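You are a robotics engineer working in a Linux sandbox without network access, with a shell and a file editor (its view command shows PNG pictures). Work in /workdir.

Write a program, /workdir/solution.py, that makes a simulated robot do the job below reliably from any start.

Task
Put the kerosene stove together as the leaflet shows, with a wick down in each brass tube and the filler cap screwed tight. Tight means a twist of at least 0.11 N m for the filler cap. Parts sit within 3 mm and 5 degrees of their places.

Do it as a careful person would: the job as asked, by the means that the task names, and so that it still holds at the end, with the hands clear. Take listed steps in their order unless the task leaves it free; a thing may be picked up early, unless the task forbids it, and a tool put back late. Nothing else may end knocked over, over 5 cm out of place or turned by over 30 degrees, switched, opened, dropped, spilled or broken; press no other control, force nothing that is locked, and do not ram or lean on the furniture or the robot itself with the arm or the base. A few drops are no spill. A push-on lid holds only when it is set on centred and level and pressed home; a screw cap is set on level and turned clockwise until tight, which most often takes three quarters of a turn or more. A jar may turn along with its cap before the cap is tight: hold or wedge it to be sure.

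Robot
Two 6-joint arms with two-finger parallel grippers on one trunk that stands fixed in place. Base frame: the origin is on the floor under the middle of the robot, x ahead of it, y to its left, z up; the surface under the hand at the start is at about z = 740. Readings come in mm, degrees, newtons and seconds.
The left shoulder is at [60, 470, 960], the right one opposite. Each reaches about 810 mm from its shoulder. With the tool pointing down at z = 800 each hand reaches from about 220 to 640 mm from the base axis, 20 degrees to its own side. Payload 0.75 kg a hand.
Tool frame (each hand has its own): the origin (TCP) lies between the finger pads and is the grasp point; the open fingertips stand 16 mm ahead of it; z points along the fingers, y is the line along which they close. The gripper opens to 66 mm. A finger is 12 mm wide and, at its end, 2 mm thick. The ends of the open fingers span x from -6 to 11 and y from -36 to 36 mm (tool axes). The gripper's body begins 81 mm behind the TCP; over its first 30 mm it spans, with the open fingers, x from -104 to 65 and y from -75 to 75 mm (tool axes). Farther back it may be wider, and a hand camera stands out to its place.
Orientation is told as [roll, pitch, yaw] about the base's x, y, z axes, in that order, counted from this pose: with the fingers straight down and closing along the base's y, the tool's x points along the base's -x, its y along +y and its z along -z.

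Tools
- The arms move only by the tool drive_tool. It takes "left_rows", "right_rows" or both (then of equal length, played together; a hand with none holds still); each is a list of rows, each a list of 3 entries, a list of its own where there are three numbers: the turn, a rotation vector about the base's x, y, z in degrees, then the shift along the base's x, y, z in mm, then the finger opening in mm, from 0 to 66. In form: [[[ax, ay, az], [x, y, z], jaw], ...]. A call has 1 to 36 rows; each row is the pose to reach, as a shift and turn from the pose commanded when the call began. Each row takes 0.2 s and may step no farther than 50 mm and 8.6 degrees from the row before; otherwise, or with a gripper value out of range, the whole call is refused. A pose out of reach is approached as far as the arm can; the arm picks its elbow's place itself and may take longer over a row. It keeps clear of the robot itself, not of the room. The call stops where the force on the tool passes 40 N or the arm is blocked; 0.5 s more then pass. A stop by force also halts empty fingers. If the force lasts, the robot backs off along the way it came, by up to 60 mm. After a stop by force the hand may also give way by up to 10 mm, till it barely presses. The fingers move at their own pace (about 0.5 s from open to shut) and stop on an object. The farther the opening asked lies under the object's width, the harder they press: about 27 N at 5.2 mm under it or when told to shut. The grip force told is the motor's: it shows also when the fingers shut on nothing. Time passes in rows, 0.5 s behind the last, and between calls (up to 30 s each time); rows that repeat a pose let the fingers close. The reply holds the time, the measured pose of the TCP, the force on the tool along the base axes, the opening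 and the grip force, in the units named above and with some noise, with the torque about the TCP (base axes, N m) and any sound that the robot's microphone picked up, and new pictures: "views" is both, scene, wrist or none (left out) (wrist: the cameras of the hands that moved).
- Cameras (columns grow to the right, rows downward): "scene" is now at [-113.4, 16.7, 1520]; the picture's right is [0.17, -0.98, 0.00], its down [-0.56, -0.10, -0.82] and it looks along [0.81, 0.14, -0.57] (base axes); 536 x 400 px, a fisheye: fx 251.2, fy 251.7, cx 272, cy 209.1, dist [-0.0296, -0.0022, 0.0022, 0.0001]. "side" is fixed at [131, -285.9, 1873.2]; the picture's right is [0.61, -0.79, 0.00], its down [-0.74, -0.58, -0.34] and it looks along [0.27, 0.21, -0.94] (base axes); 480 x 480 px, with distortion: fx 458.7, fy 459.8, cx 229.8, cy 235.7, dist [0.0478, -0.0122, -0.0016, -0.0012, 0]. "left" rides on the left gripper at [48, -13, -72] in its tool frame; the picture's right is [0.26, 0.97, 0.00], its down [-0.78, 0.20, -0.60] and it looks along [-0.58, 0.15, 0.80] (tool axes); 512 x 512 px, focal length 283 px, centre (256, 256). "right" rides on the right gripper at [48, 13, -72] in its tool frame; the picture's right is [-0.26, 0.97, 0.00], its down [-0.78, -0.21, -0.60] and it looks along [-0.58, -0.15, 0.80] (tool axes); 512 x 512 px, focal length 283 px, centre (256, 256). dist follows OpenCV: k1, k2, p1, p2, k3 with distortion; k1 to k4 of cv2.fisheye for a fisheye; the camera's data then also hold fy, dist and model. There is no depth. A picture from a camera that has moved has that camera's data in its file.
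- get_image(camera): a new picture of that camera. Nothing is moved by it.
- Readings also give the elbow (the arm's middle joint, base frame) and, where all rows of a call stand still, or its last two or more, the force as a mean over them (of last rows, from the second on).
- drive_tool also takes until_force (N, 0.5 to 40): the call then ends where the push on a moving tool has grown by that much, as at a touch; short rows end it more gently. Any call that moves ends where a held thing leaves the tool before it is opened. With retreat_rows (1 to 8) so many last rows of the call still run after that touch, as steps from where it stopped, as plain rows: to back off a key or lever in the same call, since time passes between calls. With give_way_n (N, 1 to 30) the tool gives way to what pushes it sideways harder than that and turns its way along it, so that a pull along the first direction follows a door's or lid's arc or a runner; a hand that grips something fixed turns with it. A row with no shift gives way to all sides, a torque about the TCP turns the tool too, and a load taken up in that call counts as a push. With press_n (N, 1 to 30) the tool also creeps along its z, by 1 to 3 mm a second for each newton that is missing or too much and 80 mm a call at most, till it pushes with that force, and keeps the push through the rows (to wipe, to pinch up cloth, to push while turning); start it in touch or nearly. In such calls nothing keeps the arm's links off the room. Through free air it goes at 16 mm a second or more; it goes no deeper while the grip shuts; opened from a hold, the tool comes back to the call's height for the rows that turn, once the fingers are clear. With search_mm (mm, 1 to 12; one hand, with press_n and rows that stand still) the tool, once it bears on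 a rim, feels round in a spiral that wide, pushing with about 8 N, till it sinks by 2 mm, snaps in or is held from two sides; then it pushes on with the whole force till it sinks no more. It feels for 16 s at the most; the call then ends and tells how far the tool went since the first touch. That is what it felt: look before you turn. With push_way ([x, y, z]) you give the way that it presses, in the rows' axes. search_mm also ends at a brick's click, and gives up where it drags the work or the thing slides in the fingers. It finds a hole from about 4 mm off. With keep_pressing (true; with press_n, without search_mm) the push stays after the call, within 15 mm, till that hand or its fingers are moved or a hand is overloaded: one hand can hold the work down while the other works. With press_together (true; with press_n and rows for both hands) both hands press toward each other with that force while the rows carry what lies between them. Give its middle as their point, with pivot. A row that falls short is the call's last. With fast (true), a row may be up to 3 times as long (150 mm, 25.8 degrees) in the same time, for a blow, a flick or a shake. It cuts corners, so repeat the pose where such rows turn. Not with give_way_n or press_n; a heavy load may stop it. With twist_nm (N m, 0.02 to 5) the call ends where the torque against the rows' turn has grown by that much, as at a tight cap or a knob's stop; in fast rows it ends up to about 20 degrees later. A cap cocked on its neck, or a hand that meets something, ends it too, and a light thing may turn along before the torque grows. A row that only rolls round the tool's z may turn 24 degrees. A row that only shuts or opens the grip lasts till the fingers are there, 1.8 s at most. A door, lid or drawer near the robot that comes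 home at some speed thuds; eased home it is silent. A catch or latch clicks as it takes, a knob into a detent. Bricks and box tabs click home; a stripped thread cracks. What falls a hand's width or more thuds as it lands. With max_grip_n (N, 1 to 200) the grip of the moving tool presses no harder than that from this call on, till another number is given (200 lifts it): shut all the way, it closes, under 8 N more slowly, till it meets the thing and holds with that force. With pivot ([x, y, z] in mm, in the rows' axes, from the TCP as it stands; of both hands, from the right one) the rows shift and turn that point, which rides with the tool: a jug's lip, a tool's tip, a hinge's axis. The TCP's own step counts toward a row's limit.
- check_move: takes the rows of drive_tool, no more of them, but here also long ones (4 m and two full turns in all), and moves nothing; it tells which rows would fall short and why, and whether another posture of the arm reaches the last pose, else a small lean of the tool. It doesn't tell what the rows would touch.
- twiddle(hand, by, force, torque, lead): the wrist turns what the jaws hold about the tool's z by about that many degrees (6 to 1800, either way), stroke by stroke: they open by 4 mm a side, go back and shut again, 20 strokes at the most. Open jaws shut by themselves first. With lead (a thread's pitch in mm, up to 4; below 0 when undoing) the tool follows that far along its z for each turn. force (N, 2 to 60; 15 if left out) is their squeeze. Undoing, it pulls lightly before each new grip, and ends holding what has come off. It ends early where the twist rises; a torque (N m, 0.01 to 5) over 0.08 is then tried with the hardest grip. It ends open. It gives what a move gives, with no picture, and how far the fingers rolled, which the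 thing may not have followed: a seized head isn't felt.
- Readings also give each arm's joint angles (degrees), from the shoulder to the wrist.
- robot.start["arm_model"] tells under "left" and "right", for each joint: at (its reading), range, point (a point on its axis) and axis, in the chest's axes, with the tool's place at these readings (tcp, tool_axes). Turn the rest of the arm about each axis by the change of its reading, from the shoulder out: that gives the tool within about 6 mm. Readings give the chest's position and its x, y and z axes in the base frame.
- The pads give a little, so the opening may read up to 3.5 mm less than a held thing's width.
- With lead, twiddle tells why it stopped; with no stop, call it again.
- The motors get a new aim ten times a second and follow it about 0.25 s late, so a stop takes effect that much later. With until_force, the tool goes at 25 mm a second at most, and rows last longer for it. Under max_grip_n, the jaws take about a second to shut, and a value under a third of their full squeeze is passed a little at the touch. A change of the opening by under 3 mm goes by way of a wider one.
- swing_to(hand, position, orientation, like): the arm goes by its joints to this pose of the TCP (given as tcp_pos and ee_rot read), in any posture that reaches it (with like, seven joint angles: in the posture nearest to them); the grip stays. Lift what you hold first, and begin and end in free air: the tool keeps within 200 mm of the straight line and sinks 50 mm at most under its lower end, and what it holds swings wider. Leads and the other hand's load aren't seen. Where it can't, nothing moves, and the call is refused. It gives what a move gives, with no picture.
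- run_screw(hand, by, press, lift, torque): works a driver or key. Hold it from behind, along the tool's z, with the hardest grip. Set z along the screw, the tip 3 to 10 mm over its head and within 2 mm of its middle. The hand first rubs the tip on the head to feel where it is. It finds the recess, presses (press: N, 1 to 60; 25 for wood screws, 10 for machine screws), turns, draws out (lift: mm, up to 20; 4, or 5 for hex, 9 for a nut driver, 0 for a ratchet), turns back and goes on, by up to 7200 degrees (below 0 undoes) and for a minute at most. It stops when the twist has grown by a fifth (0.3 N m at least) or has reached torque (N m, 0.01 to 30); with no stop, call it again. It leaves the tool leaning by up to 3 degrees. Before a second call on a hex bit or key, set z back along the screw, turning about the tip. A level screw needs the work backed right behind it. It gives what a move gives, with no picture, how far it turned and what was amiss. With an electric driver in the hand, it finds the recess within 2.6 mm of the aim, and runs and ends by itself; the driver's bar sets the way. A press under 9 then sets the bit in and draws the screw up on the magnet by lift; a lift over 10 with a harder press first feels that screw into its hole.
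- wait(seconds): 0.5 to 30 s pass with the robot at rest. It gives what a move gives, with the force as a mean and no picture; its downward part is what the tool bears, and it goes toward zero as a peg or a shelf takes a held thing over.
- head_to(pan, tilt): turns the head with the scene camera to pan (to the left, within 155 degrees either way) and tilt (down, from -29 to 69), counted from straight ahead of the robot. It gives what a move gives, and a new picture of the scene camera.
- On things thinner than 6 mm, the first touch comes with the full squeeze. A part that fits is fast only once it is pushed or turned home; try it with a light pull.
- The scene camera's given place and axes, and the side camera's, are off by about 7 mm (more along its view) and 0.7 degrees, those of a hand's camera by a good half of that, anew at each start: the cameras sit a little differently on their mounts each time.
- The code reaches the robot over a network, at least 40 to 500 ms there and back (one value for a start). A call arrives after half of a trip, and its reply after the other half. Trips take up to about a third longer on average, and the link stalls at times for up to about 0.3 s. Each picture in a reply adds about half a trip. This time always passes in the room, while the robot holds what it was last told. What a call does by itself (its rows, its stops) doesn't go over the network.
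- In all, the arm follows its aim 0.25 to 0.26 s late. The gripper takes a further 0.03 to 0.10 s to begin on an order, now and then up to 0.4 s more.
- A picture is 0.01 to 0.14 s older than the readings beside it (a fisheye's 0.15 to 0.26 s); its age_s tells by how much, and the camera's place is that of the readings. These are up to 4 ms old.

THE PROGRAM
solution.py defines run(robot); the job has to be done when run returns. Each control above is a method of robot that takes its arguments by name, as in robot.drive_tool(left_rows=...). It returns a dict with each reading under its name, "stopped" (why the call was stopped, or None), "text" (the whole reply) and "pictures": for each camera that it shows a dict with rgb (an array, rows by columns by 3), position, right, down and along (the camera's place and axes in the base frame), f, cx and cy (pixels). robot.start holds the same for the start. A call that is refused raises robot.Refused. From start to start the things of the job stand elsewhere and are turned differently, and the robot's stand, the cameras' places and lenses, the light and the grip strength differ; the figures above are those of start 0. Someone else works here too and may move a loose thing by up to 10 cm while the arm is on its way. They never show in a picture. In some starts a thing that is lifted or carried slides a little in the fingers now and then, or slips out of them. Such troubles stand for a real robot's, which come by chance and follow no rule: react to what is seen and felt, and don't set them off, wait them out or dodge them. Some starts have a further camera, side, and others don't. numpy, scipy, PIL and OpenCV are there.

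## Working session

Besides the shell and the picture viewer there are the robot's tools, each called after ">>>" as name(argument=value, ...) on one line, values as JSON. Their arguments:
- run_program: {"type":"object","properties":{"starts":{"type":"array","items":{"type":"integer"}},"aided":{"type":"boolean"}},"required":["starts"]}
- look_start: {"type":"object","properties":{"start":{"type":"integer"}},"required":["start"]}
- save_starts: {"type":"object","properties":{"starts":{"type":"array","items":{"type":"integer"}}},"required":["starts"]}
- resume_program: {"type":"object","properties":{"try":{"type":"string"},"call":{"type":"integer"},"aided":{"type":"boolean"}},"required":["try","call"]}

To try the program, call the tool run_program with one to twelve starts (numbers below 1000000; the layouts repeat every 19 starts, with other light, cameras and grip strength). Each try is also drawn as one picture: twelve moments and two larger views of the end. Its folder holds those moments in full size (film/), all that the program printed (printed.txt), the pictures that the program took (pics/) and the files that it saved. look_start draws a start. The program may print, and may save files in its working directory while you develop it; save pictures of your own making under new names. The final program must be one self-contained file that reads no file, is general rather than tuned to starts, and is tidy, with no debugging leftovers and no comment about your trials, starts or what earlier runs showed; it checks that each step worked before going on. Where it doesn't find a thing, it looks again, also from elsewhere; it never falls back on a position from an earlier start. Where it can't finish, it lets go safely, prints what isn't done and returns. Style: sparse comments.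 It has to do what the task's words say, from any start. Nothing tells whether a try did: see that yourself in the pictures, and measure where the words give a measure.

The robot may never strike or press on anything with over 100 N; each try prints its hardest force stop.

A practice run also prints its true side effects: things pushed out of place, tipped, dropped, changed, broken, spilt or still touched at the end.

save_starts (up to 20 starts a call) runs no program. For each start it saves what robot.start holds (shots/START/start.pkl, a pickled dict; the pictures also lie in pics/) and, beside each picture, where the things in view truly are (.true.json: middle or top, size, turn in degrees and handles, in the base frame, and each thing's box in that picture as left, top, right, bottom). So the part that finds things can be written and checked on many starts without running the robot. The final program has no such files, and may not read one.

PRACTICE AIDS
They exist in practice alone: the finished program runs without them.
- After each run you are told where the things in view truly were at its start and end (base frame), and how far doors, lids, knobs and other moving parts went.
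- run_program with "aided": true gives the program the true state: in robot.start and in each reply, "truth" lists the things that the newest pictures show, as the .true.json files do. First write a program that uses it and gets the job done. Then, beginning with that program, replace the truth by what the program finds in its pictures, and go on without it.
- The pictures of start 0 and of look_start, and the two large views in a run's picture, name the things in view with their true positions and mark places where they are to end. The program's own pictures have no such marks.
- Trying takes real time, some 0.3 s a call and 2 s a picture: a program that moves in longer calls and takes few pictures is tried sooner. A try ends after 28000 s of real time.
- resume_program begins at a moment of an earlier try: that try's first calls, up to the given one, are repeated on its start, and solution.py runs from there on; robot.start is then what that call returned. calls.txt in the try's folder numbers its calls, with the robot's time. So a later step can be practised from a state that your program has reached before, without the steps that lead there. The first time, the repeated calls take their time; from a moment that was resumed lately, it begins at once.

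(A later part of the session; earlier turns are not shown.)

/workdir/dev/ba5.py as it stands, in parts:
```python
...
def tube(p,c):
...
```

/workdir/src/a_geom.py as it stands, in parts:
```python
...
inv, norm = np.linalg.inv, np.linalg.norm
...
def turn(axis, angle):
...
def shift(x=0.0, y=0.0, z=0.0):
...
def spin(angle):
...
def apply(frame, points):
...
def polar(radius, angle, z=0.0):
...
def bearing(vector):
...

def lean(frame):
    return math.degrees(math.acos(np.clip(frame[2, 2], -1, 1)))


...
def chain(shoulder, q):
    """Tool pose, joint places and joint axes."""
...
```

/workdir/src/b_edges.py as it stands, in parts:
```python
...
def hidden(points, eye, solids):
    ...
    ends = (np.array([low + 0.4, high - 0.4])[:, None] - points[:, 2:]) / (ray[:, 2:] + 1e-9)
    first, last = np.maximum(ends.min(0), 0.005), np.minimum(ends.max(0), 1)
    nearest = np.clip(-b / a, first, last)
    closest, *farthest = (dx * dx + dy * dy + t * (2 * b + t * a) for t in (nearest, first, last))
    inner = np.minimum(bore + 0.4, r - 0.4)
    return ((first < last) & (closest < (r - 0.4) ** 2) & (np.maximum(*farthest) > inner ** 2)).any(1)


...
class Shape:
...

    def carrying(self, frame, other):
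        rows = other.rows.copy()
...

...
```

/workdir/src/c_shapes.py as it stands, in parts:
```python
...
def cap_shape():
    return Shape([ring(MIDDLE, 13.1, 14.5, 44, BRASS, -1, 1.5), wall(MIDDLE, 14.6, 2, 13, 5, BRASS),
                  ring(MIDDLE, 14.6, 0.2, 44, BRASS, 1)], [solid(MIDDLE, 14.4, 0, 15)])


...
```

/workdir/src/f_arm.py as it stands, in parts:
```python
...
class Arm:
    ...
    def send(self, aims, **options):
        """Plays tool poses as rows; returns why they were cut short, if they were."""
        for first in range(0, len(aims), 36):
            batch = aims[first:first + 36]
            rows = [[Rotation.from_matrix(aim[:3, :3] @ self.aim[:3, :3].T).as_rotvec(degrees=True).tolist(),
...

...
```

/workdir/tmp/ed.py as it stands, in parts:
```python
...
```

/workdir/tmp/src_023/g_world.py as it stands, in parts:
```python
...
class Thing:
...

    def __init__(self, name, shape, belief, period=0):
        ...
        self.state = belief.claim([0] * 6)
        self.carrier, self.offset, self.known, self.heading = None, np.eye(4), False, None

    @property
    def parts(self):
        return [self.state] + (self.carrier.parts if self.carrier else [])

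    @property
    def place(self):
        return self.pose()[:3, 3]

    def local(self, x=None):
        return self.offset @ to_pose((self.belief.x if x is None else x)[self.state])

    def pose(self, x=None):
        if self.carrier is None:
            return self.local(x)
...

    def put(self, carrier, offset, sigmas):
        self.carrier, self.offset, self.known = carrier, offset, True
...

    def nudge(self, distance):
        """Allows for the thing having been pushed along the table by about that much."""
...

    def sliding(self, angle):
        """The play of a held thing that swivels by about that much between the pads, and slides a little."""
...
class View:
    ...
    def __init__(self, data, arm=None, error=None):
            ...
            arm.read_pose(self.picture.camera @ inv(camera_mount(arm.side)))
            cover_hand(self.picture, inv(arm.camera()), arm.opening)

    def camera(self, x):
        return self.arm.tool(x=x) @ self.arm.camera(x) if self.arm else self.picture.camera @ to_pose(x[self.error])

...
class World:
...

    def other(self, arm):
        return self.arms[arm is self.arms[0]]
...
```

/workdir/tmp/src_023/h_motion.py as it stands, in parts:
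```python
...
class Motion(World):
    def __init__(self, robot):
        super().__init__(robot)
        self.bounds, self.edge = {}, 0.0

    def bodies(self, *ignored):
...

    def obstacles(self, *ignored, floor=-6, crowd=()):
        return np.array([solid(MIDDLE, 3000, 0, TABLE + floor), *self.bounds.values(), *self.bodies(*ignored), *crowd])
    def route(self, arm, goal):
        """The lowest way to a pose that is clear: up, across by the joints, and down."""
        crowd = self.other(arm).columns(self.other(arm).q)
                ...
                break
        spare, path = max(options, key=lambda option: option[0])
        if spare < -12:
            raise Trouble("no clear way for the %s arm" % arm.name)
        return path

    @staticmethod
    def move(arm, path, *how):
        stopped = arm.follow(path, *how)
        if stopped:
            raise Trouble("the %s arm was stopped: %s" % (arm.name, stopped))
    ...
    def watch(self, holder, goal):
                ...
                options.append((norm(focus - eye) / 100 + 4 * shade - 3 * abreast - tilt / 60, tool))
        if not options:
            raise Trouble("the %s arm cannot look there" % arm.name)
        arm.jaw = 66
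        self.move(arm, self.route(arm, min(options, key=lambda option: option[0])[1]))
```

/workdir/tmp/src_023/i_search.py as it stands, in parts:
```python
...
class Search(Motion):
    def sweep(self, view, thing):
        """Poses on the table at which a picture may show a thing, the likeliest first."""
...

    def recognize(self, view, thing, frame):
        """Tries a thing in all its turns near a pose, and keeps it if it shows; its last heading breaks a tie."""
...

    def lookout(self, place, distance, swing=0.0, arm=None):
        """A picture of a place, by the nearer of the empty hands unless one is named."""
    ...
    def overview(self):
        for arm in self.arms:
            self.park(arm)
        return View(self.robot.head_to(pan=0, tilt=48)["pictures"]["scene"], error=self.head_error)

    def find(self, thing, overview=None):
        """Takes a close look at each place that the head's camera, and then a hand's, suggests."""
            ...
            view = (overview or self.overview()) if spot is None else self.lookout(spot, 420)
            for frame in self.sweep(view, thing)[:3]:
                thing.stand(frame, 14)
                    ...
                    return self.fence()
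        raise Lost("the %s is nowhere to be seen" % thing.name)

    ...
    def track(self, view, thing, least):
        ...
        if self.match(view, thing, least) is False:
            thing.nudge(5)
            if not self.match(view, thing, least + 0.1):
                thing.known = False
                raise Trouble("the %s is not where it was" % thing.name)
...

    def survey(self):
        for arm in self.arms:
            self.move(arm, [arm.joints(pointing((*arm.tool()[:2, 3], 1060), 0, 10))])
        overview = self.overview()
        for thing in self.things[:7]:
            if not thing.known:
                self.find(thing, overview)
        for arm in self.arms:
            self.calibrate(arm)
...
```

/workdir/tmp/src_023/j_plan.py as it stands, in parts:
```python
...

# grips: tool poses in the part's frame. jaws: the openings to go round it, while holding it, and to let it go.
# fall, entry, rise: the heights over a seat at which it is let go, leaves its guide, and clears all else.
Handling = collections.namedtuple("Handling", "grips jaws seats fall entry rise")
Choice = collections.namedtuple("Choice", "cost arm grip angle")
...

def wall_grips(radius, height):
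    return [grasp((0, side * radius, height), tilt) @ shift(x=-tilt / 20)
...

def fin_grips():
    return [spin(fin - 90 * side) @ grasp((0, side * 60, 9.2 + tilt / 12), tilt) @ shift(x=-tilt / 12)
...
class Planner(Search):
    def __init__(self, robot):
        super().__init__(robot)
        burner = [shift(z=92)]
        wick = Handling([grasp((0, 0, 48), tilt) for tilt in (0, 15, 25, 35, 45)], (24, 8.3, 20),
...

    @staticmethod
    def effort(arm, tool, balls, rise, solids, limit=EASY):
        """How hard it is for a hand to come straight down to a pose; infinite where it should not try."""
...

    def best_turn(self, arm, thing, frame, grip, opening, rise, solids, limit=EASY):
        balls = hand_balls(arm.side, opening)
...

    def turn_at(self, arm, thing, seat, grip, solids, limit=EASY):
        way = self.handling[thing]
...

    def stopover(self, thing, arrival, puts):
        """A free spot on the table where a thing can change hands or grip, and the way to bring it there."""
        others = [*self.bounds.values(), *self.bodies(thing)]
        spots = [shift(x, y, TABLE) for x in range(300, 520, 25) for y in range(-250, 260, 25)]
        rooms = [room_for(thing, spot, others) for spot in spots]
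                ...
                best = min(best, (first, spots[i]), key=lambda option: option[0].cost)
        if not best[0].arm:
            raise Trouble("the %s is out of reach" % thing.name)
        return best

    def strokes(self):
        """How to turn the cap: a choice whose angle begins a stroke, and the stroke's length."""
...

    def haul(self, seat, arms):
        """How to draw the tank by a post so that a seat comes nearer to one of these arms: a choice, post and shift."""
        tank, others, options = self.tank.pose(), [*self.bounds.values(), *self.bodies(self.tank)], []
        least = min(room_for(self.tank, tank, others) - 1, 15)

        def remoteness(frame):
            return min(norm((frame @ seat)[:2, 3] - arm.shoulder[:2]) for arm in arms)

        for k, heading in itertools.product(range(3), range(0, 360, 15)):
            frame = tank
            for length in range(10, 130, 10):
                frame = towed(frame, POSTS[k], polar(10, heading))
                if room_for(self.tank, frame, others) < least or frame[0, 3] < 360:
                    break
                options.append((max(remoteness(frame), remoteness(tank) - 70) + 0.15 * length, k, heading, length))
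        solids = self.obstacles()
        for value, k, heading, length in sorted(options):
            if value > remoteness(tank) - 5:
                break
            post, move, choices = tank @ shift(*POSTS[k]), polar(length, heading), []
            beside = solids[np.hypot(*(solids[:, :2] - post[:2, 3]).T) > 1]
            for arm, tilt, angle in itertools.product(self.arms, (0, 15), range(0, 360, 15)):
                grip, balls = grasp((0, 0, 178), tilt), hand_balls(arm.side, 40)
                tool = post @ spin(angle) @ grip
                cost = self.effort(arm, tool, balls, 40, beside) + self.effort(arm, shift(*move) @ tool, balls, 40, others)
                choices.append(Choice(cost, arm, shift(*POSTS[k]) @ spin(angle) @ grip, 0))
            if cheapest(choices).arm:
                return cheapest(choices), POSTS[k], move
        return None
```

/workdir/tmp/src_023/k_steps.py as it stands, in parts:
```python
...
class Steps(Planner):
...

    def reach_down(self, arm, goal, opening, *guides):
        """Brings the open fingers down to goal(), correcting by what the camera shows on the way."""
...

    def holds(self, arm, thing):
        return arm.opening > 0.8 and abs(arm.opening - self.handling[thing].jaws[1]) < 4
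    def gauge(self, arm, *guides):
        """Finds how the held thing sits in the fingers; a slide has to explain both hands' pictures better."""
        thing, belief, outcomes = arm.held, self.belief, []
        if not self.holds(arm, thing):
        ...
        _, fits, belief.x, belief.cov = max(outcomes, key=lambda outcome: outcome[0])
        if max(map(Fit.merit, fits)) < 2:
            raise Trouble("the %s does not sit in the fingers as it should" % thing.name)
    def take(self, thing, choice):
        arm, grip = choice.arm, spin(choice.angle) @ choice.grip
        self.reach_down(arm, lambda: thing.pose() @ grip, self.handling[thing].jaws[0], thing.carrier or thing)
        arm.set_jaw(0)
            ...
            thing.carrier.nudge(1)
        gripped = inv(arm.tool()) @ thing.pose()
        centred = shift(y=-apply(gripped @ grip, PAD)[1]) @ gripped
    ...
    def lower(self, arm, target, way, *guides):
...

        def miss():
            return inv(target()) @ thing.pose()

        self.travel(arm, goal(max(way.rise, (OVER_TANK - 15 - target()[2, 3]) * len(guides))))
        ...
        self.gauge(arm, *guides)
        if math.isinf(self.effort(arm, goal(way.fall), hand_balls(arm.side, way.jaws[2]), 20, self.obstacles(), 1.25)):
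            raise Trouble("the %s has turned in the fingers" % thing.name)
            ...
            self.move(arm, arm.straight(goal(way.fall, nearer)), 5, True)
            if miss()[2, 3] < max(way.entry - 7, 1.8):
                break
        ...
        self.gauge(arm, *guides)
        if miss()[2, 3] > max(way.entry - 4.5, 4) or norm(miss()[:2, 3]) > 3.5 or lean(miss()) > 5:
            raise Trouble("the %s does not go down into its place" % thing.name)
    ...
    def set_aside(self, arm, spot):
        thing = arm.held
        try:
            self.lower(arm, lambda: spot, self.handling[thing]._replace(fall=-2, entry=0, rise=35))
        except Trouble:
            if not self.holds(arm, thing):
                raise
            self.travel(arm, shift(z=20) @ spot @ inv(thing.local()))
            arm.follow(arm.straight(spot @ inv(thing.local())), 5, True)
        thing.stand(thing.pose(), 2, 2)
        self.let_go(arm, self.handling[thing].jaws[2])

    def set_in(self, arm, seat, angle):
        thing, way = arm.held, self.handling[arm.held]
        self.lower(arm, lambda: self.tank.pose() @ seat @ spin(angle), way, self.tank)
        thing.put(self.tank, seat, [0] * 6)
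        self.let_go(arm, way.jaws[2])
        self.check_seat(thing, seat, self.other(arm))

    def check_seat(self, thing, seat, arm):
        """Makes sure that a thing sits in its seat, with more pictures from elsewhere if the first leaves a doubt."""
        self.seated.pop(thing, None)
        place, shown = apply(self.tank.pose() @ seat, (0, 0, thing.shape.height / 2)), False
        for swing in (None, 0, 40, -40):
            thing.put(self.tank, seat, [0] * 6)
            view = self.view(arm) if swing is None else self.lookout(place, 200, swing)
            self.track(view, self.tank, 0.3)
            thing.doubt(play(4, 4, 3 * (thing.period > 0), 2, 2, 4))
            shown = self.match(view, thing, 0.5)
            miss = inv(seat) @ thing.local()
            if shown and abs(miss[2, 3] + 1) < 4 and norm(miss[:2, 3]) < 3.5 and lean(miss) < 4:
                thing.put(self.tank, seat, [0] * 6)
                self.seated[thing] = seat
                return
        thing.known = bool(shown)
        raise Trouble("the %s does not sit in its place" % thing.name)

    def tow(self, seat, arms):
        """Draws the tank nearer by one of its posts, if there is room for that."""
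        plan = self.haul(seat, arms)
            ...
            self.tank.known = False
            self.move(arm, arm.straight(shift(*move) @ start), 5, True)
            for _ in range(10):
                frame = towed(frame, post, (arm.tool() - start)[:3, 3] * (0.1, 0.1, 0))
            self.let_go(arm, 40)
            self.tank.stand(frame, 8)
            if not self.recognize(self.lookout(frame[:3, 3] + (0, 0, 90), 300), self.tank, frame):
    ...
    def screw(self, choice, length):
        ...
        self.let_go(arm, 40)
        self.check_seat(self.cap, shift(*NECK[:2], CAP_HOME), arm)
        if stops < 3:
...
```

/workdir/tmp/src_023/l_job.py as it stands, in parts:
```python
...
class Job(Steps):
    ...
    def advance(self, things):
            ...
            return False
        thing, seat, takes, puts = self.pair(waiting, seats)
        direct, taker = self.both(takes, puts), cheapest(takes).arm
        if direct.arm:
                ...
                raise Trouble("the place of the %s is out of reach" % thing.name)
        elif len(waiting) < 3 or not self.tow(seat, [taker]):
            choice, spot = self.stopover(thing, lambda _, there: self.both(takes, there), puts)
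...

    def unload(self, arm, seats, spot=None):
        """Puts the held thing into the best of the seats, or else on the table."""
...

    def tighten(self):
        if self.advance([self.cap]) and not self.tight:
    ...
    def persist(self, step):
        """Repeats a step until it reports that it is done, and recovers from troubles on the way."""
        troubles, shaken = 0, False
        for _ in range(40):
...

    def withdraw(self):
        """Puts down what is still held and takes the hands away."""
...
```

View /workdir/tmp/m.png

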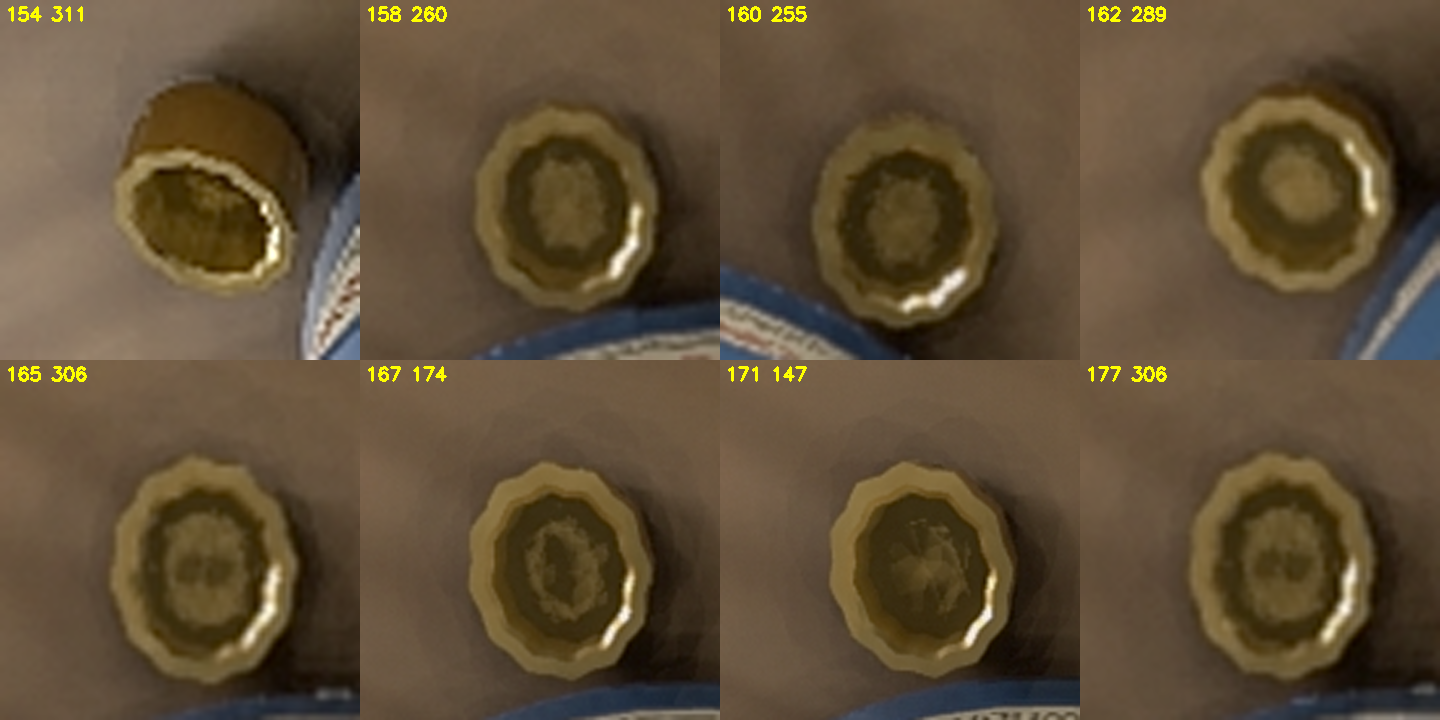

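```bash
cd /workdir; python3 - <<'E'
exec(open('/workdir/tmp/ed.py').read())
sub('c_shapes.py','''ring(MIDDLE, 14.6, 0.2, 44, BRASS, 1)], [''','''ring(MIDDLE, 14.6, 0.2, 44, BRASS, 1), ring(MIDDLE, 11, 0.3, 24, DARK)], [''')
sub('b_edges.py','''    def carrying(''','''    def rests(self):
        """How a round thing can lie on the table: upright, on its side and on its head."""
        side = shift(z=self.body[0][2]) @ pose(turn(1, 90)) @ shift(z=-self.height / 2)
        return np.eye(4), side, shift(z=self.height) @ pose(turn(1, 180))

    def carrying(''')
sub('a_geom.py','''def lean(frame):''','''def first(pair):
    return pair[0]


def lean(frame):''')
sub('f_arm.py','''        for first in range(0, len(aims), 36):
            batch = aims[first:first + 36]''','''        for start in range(0, len(aims), 36):
            batch = aims[start:start + 36]''')
sub('b_edges.py','''    first, last = np.maximum(ends.min(0), 0.005), np.minimum(ends.max(0), 1)
    nearest = np.clip(-b / a, first, last)
    closest, *farthest = (dx * dx + dy * dy + t * (2 * b + t * a) for t in (nearest, first, last))
    inner = np.minimum(bore + 0.4, r - 0.4)
    return ((first < last) &''','''    enter, leave = np.maximum(ends.min(0), 0.005), np.minimum(ends.max(0), 1)
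    nearest = np.clip(-b / a, enter, leave)
    closest, *farthest = (dx * dx + dy * dy + t * (2 * b + t * a) for t in (nearest, enter, leave))
    inner = np.minimum(bore + 0.4, r - 0.4)
    return ((enter < leave) &''')
# world
sub('g_world.py','''self.known, self.heading = None, np.eye(4), False, None
''','''self.known, self.heading = None, np.eye(4), False, None
        self.handled, self.socket = False, None
''')
sub('g_world.py','''    def pose(self, x=None):
        if self.carrier is None''','''    @property
    def lying(self):
        return lean(self.pose()) > 40

    def middle(self, frame):
        return apply(frame, (0, 0, self.shape.height / 2))

    def pose(self, x=None):
        if self.carrier is None''')
sub('g_world.py','def put(self, carrier, offset, sigmas):','def put(self, carrier, offset, sigmas=(0,) * 6):')
between('g_world.py','    def nudge','    def sliding','''    def leeway(self, tilt, turned, across, up):
        """A spread of the thing's pose that is given in the table's axes."""
        rot = np.kron(np.eye(2), self.pose()[:3, :3])
        return rot.T @ play(tilt, tilt, turned if self.period or self.lying else 0, across, across, up) @ rot

    def nudge(self, distance):
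        """Allows for the thing having been pushed along the table by about that much."""
        self.doubt(self.leeway(0, distance / 2, distance, 0))

''')
sub('g_world.py','''            cover_hand(self.picture, inv(arm.camera()), arm.opening)
''','''            self.q = arm.q
            cover_hand(self.picture, inv(arm.camera()), arm.opening)
''')
sub('g_world.py','self.arm.tool(x=x) @ self.arm.camera(x)','self.arm.tool(self.q, x) @ self.arm.camera(x)')
sub('g_world.py','''    def other(self, arm):''','''    def weigh(self, thing, trials):
        """Tries several (offset, spread, views, handicap) and keeps the one that explains its pictures best."""
        belief, outcomes = self.belief, []
        before = belief.x, belief.cov
        for offset, spread, views, handicap in trials:
            belief.x, belief.cov = copy.deepcopy(before)
            thing.offset = offset
            thing.doubt(spread)
            for view in views:
                self.match(view, thing, 0.3)
            fits = [self.guess(view, thing).refine((2, 2)) for view in views]
            outcomes.append((sum(map(Fit.merit, fits)) - handicap, fits, offset, belief.x, belief.cov))
        _, fits, thing.offset, belief.x, belief.cov = max(outcomes, key=first)
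        return fits

    def other(self, arm):''')
# motion
sub('h_motion.py','''        self.bounds, self.edge = {}, 0.0
''','''        self.bounds, self.edge, self.brinks = {}, 0.0, []
''')
sub('h_motion.py','''    def obstacles(''','''    def neighbours(self, thing):
        return [*self.bounds.values(), *self.brinks, *self.bodies(thing)]

    def obstacles(''')
sub('h_motion.py','''        """The lowest way to a pose that is clear: up, across by the joints, and down."""''','''        """The lowest way to a pose that is clear: up, across by the joints, and down. Empty if there is none."""''')
sub('h_motion.py','''        spare, path = max(options, key=lambda option: option[0])
        if spare < -12:
            raise Trouble("no clear way for the %s arm" % arm.name)
        return path
''','''        spare, path = max(options, key=first)
        return path if spare > -12 else []
''')
sub('h_motion.py','''        stopped = arm.follow(path, *how)
''','''        stopped = arm.follow(path, *how) if path else "no clear way"
''')
between('h_motion.py','        if not options:',None,'''        arm.jaw = 66
        path = next(filter(None, (self.route(arm, tool) for _, tool in sorted(options, key=first))), None)
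        if path:
            self.move(arm, path)


''')
# search
between('i_search.py','    def sweep','    def recognize','''    def sweep(self, view, thing, rest):
        """Poses on the table at which a picture may show a thing in this rest, the likeliest first."""
        camera, peaks, fits = view.camera(self.belief.x), [], []
        thing.put(None, rest)
        back, tile, period = inv(camera), (camera[2, 3] - TABLE) / 6, 180 if thing.lying else thing.period
        guess, thing.known = self.guess(view, thing), False
        guess.spread = thing.leeway(0, 0, tile / 2, 0)
        for x, y in itertools.product(*(np.arange(low + tile / 2, high, tile) for low, high in WORK_AREA)):
            if view.picture.open_at(view.picture.project(apply(back, [(x, y, TABLE)])))[0]:
                for angle in range(0, period or 1, 20):
                    guess.frame = back @ shift(x, y, TABLE) @ spin(angle) @ rest
                    peaks += guess.scan(2.5 if thing.period else 1.5, 1.15, 1, points=80)
        spread, others = thing.leeway(0.1, 8, 8, 1), self.bodies(thing)
        for _, peak in sorted(peaks, key=first, reverse=True):
            if len(fits) < 16 and room_for(thing, camera @ peak, others) > -(25 if thing.handled else 12):
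                fits.append(Fit(view.picture, guess.shape, peak, spread, True, guess.screens).refine((3, 2, 2)))
        fits.sort(key=lambda fit: -fit.support / max(fit.count, 0.45 * len(guess.shape.rows)))
        frames = [camera @ fit.frame for fit in fits if fit.score > 0.2]
        return [frame for i, frame in enumerate(frames) if all(norm((frame - f)[:2, 3]) > 30 for f in frames[:i])]

''')
sub('i_search.py','''    def lookout(''','''    def make_out(self, thing, place):
        """Tries the ways in which a fallen thing may lie or lean near a place, in pictures from two sides."""
        views = [self.lookout(place, 170 + thing.shape.height, swing) for swing in (-35, 35)]
        upright, side, inverted = thing.shape.rests()
        rests = [(spin(angle), 0) for angle in range(0, thing.period or 1, 15)]
        if thing is self.cap:
            rests.append((inverted, 0))
        if thing is not self.support:
            rests += [(spin(angle) @ side, 0) for angle in range(0, 360 if thing in (self.cap, self.narrow) else 180, 20)]
        if thing is self.support:
            rests += [(shift(z=8) @ rest, 5) for rest, _ in rests]
        elif thing in (self.narrow, self.wide, self.shield):
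            rests += [(spin(angle) @ shift(-10, 0, 13) @ pose(turn(1, 15)), 5) for angle in range(0, 360, 45)]
        trials = []
        for rest, loose in rests:
            thing.put(None, shift(place[0], place[1], TABLE) @ rest)
            trials.append((thing.offset, thing.leeway(1 + loose, 8, 12, 0.5 + loose), views, loose))
        fits = self.weigh(thing, trials)
        least = 0.6 if thing in self.wicks else 0.47
        thing.known = sum(fit.support for fit in fits) > least * max(sum(fit.count for fit in fits), 40)
        return thing.known

    def lookout(''')
between('i_search.py','            for frame in self.sweep(view, thing)[:3]:','        raise Lost','''            sweeps = [self.sweep(view, thing, rest)[:3] for rest in thing.shape.rests()[:1 + thing.handled]]
            places = []
            for frame in itertools.chain(*itertools.zip_longest(*sweeps[::-1 if thing in self.wicks else 1])):
                if frame is not None and all(norm(thing.middle(frame) - place) > 20 for place in places):
                    places.append(thing.middle(frame))
                    if (self.make_out(thing, places[-1]) if thing.handled else
                            self.recognize(self.lookout(places[-1], 220 + thing.shape.height / 2), thing, frame)):
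                        return self.fence()
''')
sub('i_search.py','''            thing.nudge(5)
''','''            thing.nudge(5)
            self.belief.fade(view.arm.wander, 0, 2.5 * np.array(Arm.WANDER))
''')
sub('i_search.py','''        for arm in self.arms:
            self.calibrate(arm)
''','''        for arm in self.arms:
            self.calibrate(arm)
        near, right = np.min([(x - r, y - r) for x, y, r, _, _, _ in self.bodies()], 0) - 12
        self.brinks = [solid(place, 9000, 0, 2000) for place in ((near - 9000, 0), (400, right - 9000))]
''')
sub('i_search.py','''    def survey(self):
''','''    def survey(self):
        """Finds the parts and calibrates the arms. The table is sure to reach only as far as the parts do."""
''')
E
grep -n "first" src/j_plan.py
```

```text
92:        """The next thing and its seat, with the ways to take and to seat it; the hardest seat goes first."""
113:                first = arrival(spots[i], there)
115:                first = first._replace(cost=first.cost + onward + 5 / min(rooms[i], 50))
116:                best = min(best, (first, spots[i]), key=lambda option: option[0].cost)
128:            for first, steps in itertools.product(range(36), range(2, 7)):
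129:                cost = max(costs[first - k] for k in range(steps + 1)) + 7 / steps + (steps < 4)
131:                    best = Choice(cost, arm, grip, 10 * first), 10 * steps
```

```bash
cd /workdir; python3 - <<'E'
exec(open('/workdir/tmp/ed.py').read())
sub('i_search.py','range(0, 360 if thing in (self.cap, self.narrow) else 180, 20)','range(0, 180 if thing in self.wicks else 360, 20)')
sub('j_plan.py','''# grips: tool poses in the part's frame. jaws: the openings to go round it, while holding it, and to let it go.
''','''# grips, slants: tool poses in the part's frame, for when it stands and for when it lies.
# jaws: the openings to go round it, while holding it, and to let it go.
''')
sub('j_plan.py','"grips jaws seats fall entry rise"','"grips slants jaws seats fall entry rise"')
between('j_plan.py','def wall_grips','def fin_grips','''def axis_grips(height, tilts):
    return [grasp((0, 0, height), tilt) for tilt in tilts]


def wall_grips(radius, height, tilts):
    return [grasp((0, side * radius, height), tilt) @ shift(x=-tilt / 20) for tilt in tilts for side in (1, -1)]


''')
between('j_plan.py','        burner = [shift(z=92)]','    @staticmethod\n    def effort','''        self.misses = collections.Counter()
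        burner, tilts, slants = [shift(z=92)], (0, 15, 25, 35), (-50, -40, 50)
        wick = Handling(axis_grips(48, (*tilts, 45)), [grip @ shift(-1.5, 0, -4.5) for grip in axis_grips(48, slants)],
                        (24, 8.3, 20), [shift(*tube[:2], 72) for tube in TUBES], 18, 32, 58)
        self.handling = {
            self.cap: Handling(axis_grips(11, (0, 10, 20, 30)), axis_grips(10, slants) + axis_grips(5, (140, -138)),
                               (44, 28.5, 40), [shift(*NECK[:2], CAP_LOOSE)], -2, 7, 45),
            self.narrow: Handling(axis_grips(69, tilts), axis_grips(69, slants), (66, 54.6, 64), burner, -1, 11, 48),
            self.wide: Handling(wall_grips(47, 69, tilts), wall_grips(47, 69, slants), (18, 2.4, 10), burner, -1, 11, 90),
            self.shield: Handling(wall_grips(61.8, 85, tilts), wall_grips(61.8, 85, slants), (18, 2.4, 10),
                                  burner, -1, 11, 115),
            self.support: Handling(fin_grips(), [], (52, 35.6, 46), [shift(z=190)], 2, 12, 35),
            **{thing: wick for thing in self.wicks}}

''')
between('j_plan.py','    def best_turn','    def turn_at','''    def best_turn(self, arm, thing, frame, grip, opening, rise, solids, limit=EASY, step=10):
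        """The best turn of a grip about the thing's axis. A grip that has failed lately costs more."""
        balls, extra = hand_balls(arm.side, opening), 0.3 * self.misses[arm, grip.tobytes()]
        return cheapest(Choice(self.effort(arm, frame @ spin(angle) @ grip, balls, rise, solids, limit) + extra,
                               arm, grip, angle) for angle in range(0, 360, thing.period or step))

''')
sub('j_plan.py','''    def stopover(self, thing, arrival, puts):''','''    def way_to_right(self, thing, seats):
        """How to take a lying thing so that a quarter turn of the hand rights it, and which end then is its top."""
        way, solids, options = self.handling[thing], self.obstacles(thing), []
        ends = thing.shape.rests()[::2] if thing in self.wicks else [np.eye(4)]
        for arm, grip in itertools.product(self.arms, way.slants):
            onward = min(self.turn_at(arm, thing, self.tank.pose() @ seat, grip, solids).cost for seat in seats)
            for end in ends:
                choice = self.best_turn(arm, thing, thing.pose() @ end, grip, way.jaws[0], 45, solids, POSSIBLE,
                                        10 if lean(thing.pose()) > 135 else 180)
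                if grip[2, 2] < 0 or lean(thing.pose()) > 135:
                    options.append((choice._replace(cost=choice.cost + min(onward, 3)), end))
        return min(options, key=lambda option: option[0].cost, default=(NO_CHOICE, None))

    def stopover(self, thing, arrival, puts):''')
sub('j_plan.py','''        others = [*self.bounds.values(), *self.bodies(thing)]
        spots = [shift(x, y, TABLE) for x in range(300, 520, 25) for y in range(-250, 260, 25)]''','''        others = self.neighbours(thing)
        spots = [shift(x, y, TABLE) for x in range(300, 570, 25) for y in range(-350, 360, 25)]''')
between('j_plan.py','                first = arrival(','        if not best[0].arm:','''                way_in = arrival(spots[i], there)
                onward = (self.both(there, puts) if puts else cheapest(there)).cost
                way_in = way_in._replace(cost=way_in.cost + onward + 5 / min(rooms[i], 50))
                best = min(best, (way_in, spots[i]), key=lambda option: option[0].cost)
''')
between('j_plan.py','            for first, steps in','        return best\n\n    def haul','''            for start, steps in itertools.product(range(36), range(2, 7)):
                cost = max(costs[start - k] for k in range(steps + 1)) + 7 / steps + (steps < 4)
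                if cost < best[0].cost:
                    best = Choice(cost, arm, grip, 10 * start), 10 * steps
''')
between('j_plan.py','    def haul',None,'''    def haul(self, seat, arms):
        """How to draw the tank by a post so that a seat comes nearer to one of these arms: a choice, post and shift."""
        tank, others, solids = self.tank.pose(), self.neighbours(self.tank), self.obstacles()
        least = min(room_for(self.tank, tank, others) - 1, 10)

        def draws(start):
            for post, heading in itertools.product(POSTS, range(0, 360, 20)):
                end = towed(start, post, polar(15, heading))
                for length in range(30, 130, 15):
                    end = towed(end, post, polar(15, heading))
                    if room_for(self.tank, end, others) < least:
                        break
                    yield end, post, polar(length, heading)

        def remoteness(frame):
            return min(norm((frame @ seat)[:2, 3] - arm.shoulder[:2]) for arm in arms)

        def gain(end, move, more):
            if more:
                return max((gain(last, step, 0) for last, _, step in draws(end)), default=0) - 0.1 * norm(move)
            return min(remoteness(tank) - remoteness(end), 70) - 0.1 * norm(move)

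        for more in (0, 1):
            options = [(gain(end, move, more), post, move) for end, post, move in draws(tank)]
            for _, post, move in sorted((option for option in options if option[0] > 15), key=first, reverse=True):
                beside, choices = solids[np.hypot(*(solids[:, :2] - apply(tank, post)[:2]).T) > 1], []
                for arm, tilt, angle in itertools.product(self.arms, (0, 15), range(0, 360, 15)):
                    grip, balls = shift(*post) @ spin(angle) @ grasp((0, 0, 178), tilt), hand_balls(arm.side, 40)
                    choices.append(Choice(self.effort(arm, tank @ grip, balls, 40, beside)
                                          + self.effort(arm, shift(*move) @ tank @ grip, balls, 40, self.obstacles(self.tank)),
                                          arm, grip, 0))
                if cheapest(choices).arm:
                    return cheapest(choices), post, move
        return None


''')
# steps
between('k_steps.py','    def reach_down','    def holds','''    def reach_down(self, arm, goal, opening, guide, slant=(0, 0)):
        """Brings the open fingers down to goal(), correcting by what the camera shows of the guide on the way."""
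        def above(height):
            return shift(*height * np.array([*slant, 1])) @ goal()

        arm.jaw = opening
        self.travel(arm, raised(above(60), OVER_TANK))
        self.look(arm, guide)
        self.travel(arm, above(28))
        self.look(arm, guide)
        arm.settle(above(20), 0.8)
        self.move(arm, arm.straight(goal()), 10)
        self.look(arm, guide)
        arm.settle(goal(), 0.8, 3)

''')
between('k_steps.py','        thing, belief, outcomes = arm.held','        if max(map(Fit.merit','''        thing = arm.held
        if not self.holds(arm, thing):
            raise Trouble("the %s has slipped" % thing.name)
        views = [self.look(hand, *guides) for hand in (self.other(arm), arm)]
        thing.doubt(thing.sliding(1))
        fits = self.weigh(thing, [(thing.offset, thing.sliding(slide), order, slide / 2)
                                  for slide, order in ((0, views), (8, views), (8, views[::-1]))])
''')
between('k_steps.py','''        self.reach_down(arm, lambda: thing.pose() @ grip''','''        gripped = inv''','''        self.misses[arm, choice.grip.tobytes()] += 1
        self.reach_down(arm, lambda: thing.pose() @ grip, self.handling[thing].jaws[0], thing.carrier or thing,
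                        thing.pose()[:2, 2])
        arm.set_jaw(0)
        thing.handled, thing.socket = True, (thing.carrier, thing.offset) if thing.carrier else None
        if not self.holds(arm, thing):
            thing.known = False
            raise Trouble("the fingers missed the %s" % thing.name)
        if thing.carrier:
            thing.carrier.nudge(1)
''')
sub('k_steps.py','''        def miss():
            return inv(target()) @ thing.pose()
''','''        def miss():
            return thing.place - target()[:3, 3]
''')
sub('k_steps.py','20, self.obstacles(), 1.25)','20, self.obstacles(), 1.17)')
s=open('src/k_steps.py').read().replace('miss()[2, 3]','miss()[2]').replace('miss()[:2, 3]','miss()[:2]').replace('lean(miss())','lean(inv(target()) @ thing.pose())'); open('src/k_steps.py','w').write(s)
sub('k_steps.py','''        thing.stand(thing.pose(), 2, 2)
''','''        thing.put(None, spot)
        thing.nudge(3)
''')
between('k_steps.py','    def set_in','    def tow','''    def set_in(self, arm, seat, angle):
        thing, way = arm.held, self.handling[arm.held]
        thing.socket = self.tank, seat
        self.lower(arm, lambda: self.tank.pose() @ seat @ spin(angle), way, self.tank)
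        thing.put(self.tank, seat)
        self.let_go(arm, way.jaws[2])
        self.check_seat(thing, self.tank, seat, self.other(arm))

    def check_seat(self, thing, base, seat, arm=None):
        """Makes sure that a thing sits in a seat, with more pictures from elsewhere if the first leaves a doubt."""
        self.seated.pop(thing, None)
        for swing in (None, 0, 40, -40)[arm is None:]:
            thing.put(base, seat)
            view = self.view(arm) if swing is None else self.lookout(thing.middle(base.pose() @ seat), 200, swing)
            self.track(view, base, 0.3)
            thing.doubt(play(4, 4, 3 * (thing.period > 0), 2, 2, 4))
            thing.known = bool(self.match(view, thing, 0.5))
            miss = inv(seat) @ thing.local()
            if thing.known and abs(miss[2, 3] + 1) < 4 and norm(miss[:2, 3]) < 3.5 and lean(miss) < 4:
                thing.put(base, seat)
                if base is self.tank:
                    self.seated[thing] = seat
                return
        thing.socket = None
        raise Trouble("the %s does not sit in its place" % thing.name)

''')
sub('k_steps.py','''            self.move(arm, arm.straight(shift(*move) @ start), 5, True)
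''','''            self.move(arm, arm.straight(shift(*move) @ start), 5, True)
            lag = np.clip(move - (arm.tool() - start)[:3, 3], -15, 15) * (1, 1, 0)
            self.move(arm, arm.straight(shift(*move + lag) @ start), 5, True)
            self.move(arm, [arm.q], 5, True)
''')
sub('k_steps.py','self.check_seat(self.cap, shift(','self.check_seat(self.cap, self.tank, shift(')
# job
sub('l_job.py','''        thing, seat, takes, puts = self.pair(waiting, seats)
''','''        for thing in waiting:
            if thing.lying:
                self.set_right(thing, seats)
                return False
        thing, seat, takes, puts = self.pair([thing for thing in waiting if thing.handled] or waiting, seats)
''')
sub('l_job.py','elif len(waiting) < 3 or not self.tow(seat, [taker]):','elif thing not in self.wicks or not self.tow(seat, [taker]):')
between('l_job.py','    def unload','    def tighten','''    def set_right(self, thing, seats):
        choice, end = self.way_to_right(thing, seats)
        if not choice.arm:
            raise Trouble("the fallen %s is out of reach" % thing.name)
        thing.put(None, thing.local() @ end)
        thing.doubt(thing.leeway(0.5, 2, 2, 0.3))
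        self.take(thing, choice)
        self.unload(choice.arm, seats if thing in self.wicks else [])

    def unload(self, arm, seats, spot=None):
        """Puts the held thing into the best of the seats, or else on the table: on its side if it is held from below."""
        thing, grip, solids = arm.held, inv(arm.held.local()), self.obstacles()
        rest = np.eye(4) if grip[2, 2] < 0 else thing.shape.rests()[1] @ spin(-bearing(grip[:3, 2]))

        def on_table(frame, _=None):
            return self.best_turn(arm, thing, frame, rest @ grip, self.handling[thing].jaws[2], 45, solids, POSSIBLE)

        choice, seat = min(((self.turn_at(arm, thing, self.tank.pose() @ seat, grip, solids, POSSIBLE), seat)
                            for seat in seats), key=lambda option: option[0].cost, default=(NO_CHOICE, None))
        if choice.arm:
            return self.set_in(arm, seat, choice.angle)
        if spot is None or not on_table(spot).arm:
            _, spot = self.stopover(thing, on_table, None)
        self.set_aside(arm, spot @ spin(on_table(spot).angle) @ rest)

''')
sub('l_job.py','''            if not thing.known:
                self.find(thing)
''','''            if not thing.known and thing.socket:
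                self.check_seat(thing, *thing.socket)
            if not thing.known:
                self.find(thing)
''')
between('l_job.py','        troubles, shaken = 0, False','    def withdraw','''        troubles, shaken = collections.Counter(), False
        for _ in range(60):
            try:
                if shaken:
                    self.recover()
                shaken = False
                if step():
                    return self.misses.clear()
            except (Trouble, self.robot.Refused) as trouble:
                print("Trouble:", trouble)
                shaken = True
                troubles[len(self.seated)] += 5 if isinstance(trouble, Lost) else 1
                if troubles[len(self.seated)] > 9:
                    break
        raise Trouble("no way to go on")

''')
E
grep -n "\[0\] \* 6" src/*.py; sed -n '/def take/,/def lower/p' src/k_steps.py
```

```text
src/b_edges.py:217:        stiffness = np.pad(inv(self.spread + 1e-6 * np.eye(6)), (0, 1)) + np.diag([0] * 6 + [2.0])
src/f_arm.py:19:        self.band_cov = play(*[0.5] * 6, 0.1, 0.15, 0.1, 0.05, 0.05, 0.05, *[0] * 6)
src/g_world.py:8:        self.state = belief.claim([0] * 6)
    def take(self, thing, choice):
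        arm, grip = choice.arm, spin(choice.angle) @ choice.grip
        self.misses[arm, choice.grip.tobytes()] += 1
        self.reach_down(arm, lambda: thing.pose() @ grip, self.handling[thing].jaws[0], thing.carrier or thing,
                        thing.pose()[:2, 2])
        arm.set_jaw(0)
        thing.handled, thing.socket = True, (thing.carrier, thing.offset) if thing.carrier else None
        if not self.holds(arm, thing):
            thing.known = False
            raise Trouble("the fingers missed the %s" % thing.name)
        if thing.carrier:
            thing.carrier.nudge(1)
        gripped = inv(arm.tool()) @ thing.pose()
        centred = shift(y=-apply(gripped @ grip, PAD)[1]) @ gripped
        thing.put(arm, centred, (0.8, 0.8, 0.8 * (thing.period > 0), 0.6, 0.6, 1))
        arm.held = thing
        self.move(arm, arm.straight(shift(z=45) @ arm.tool()), 15)
        if not self.holds(arm, thing):
            raise Trouble("the %s has slipped" % thing.name)

    def lower(self, arm, target, way, *guides):
```

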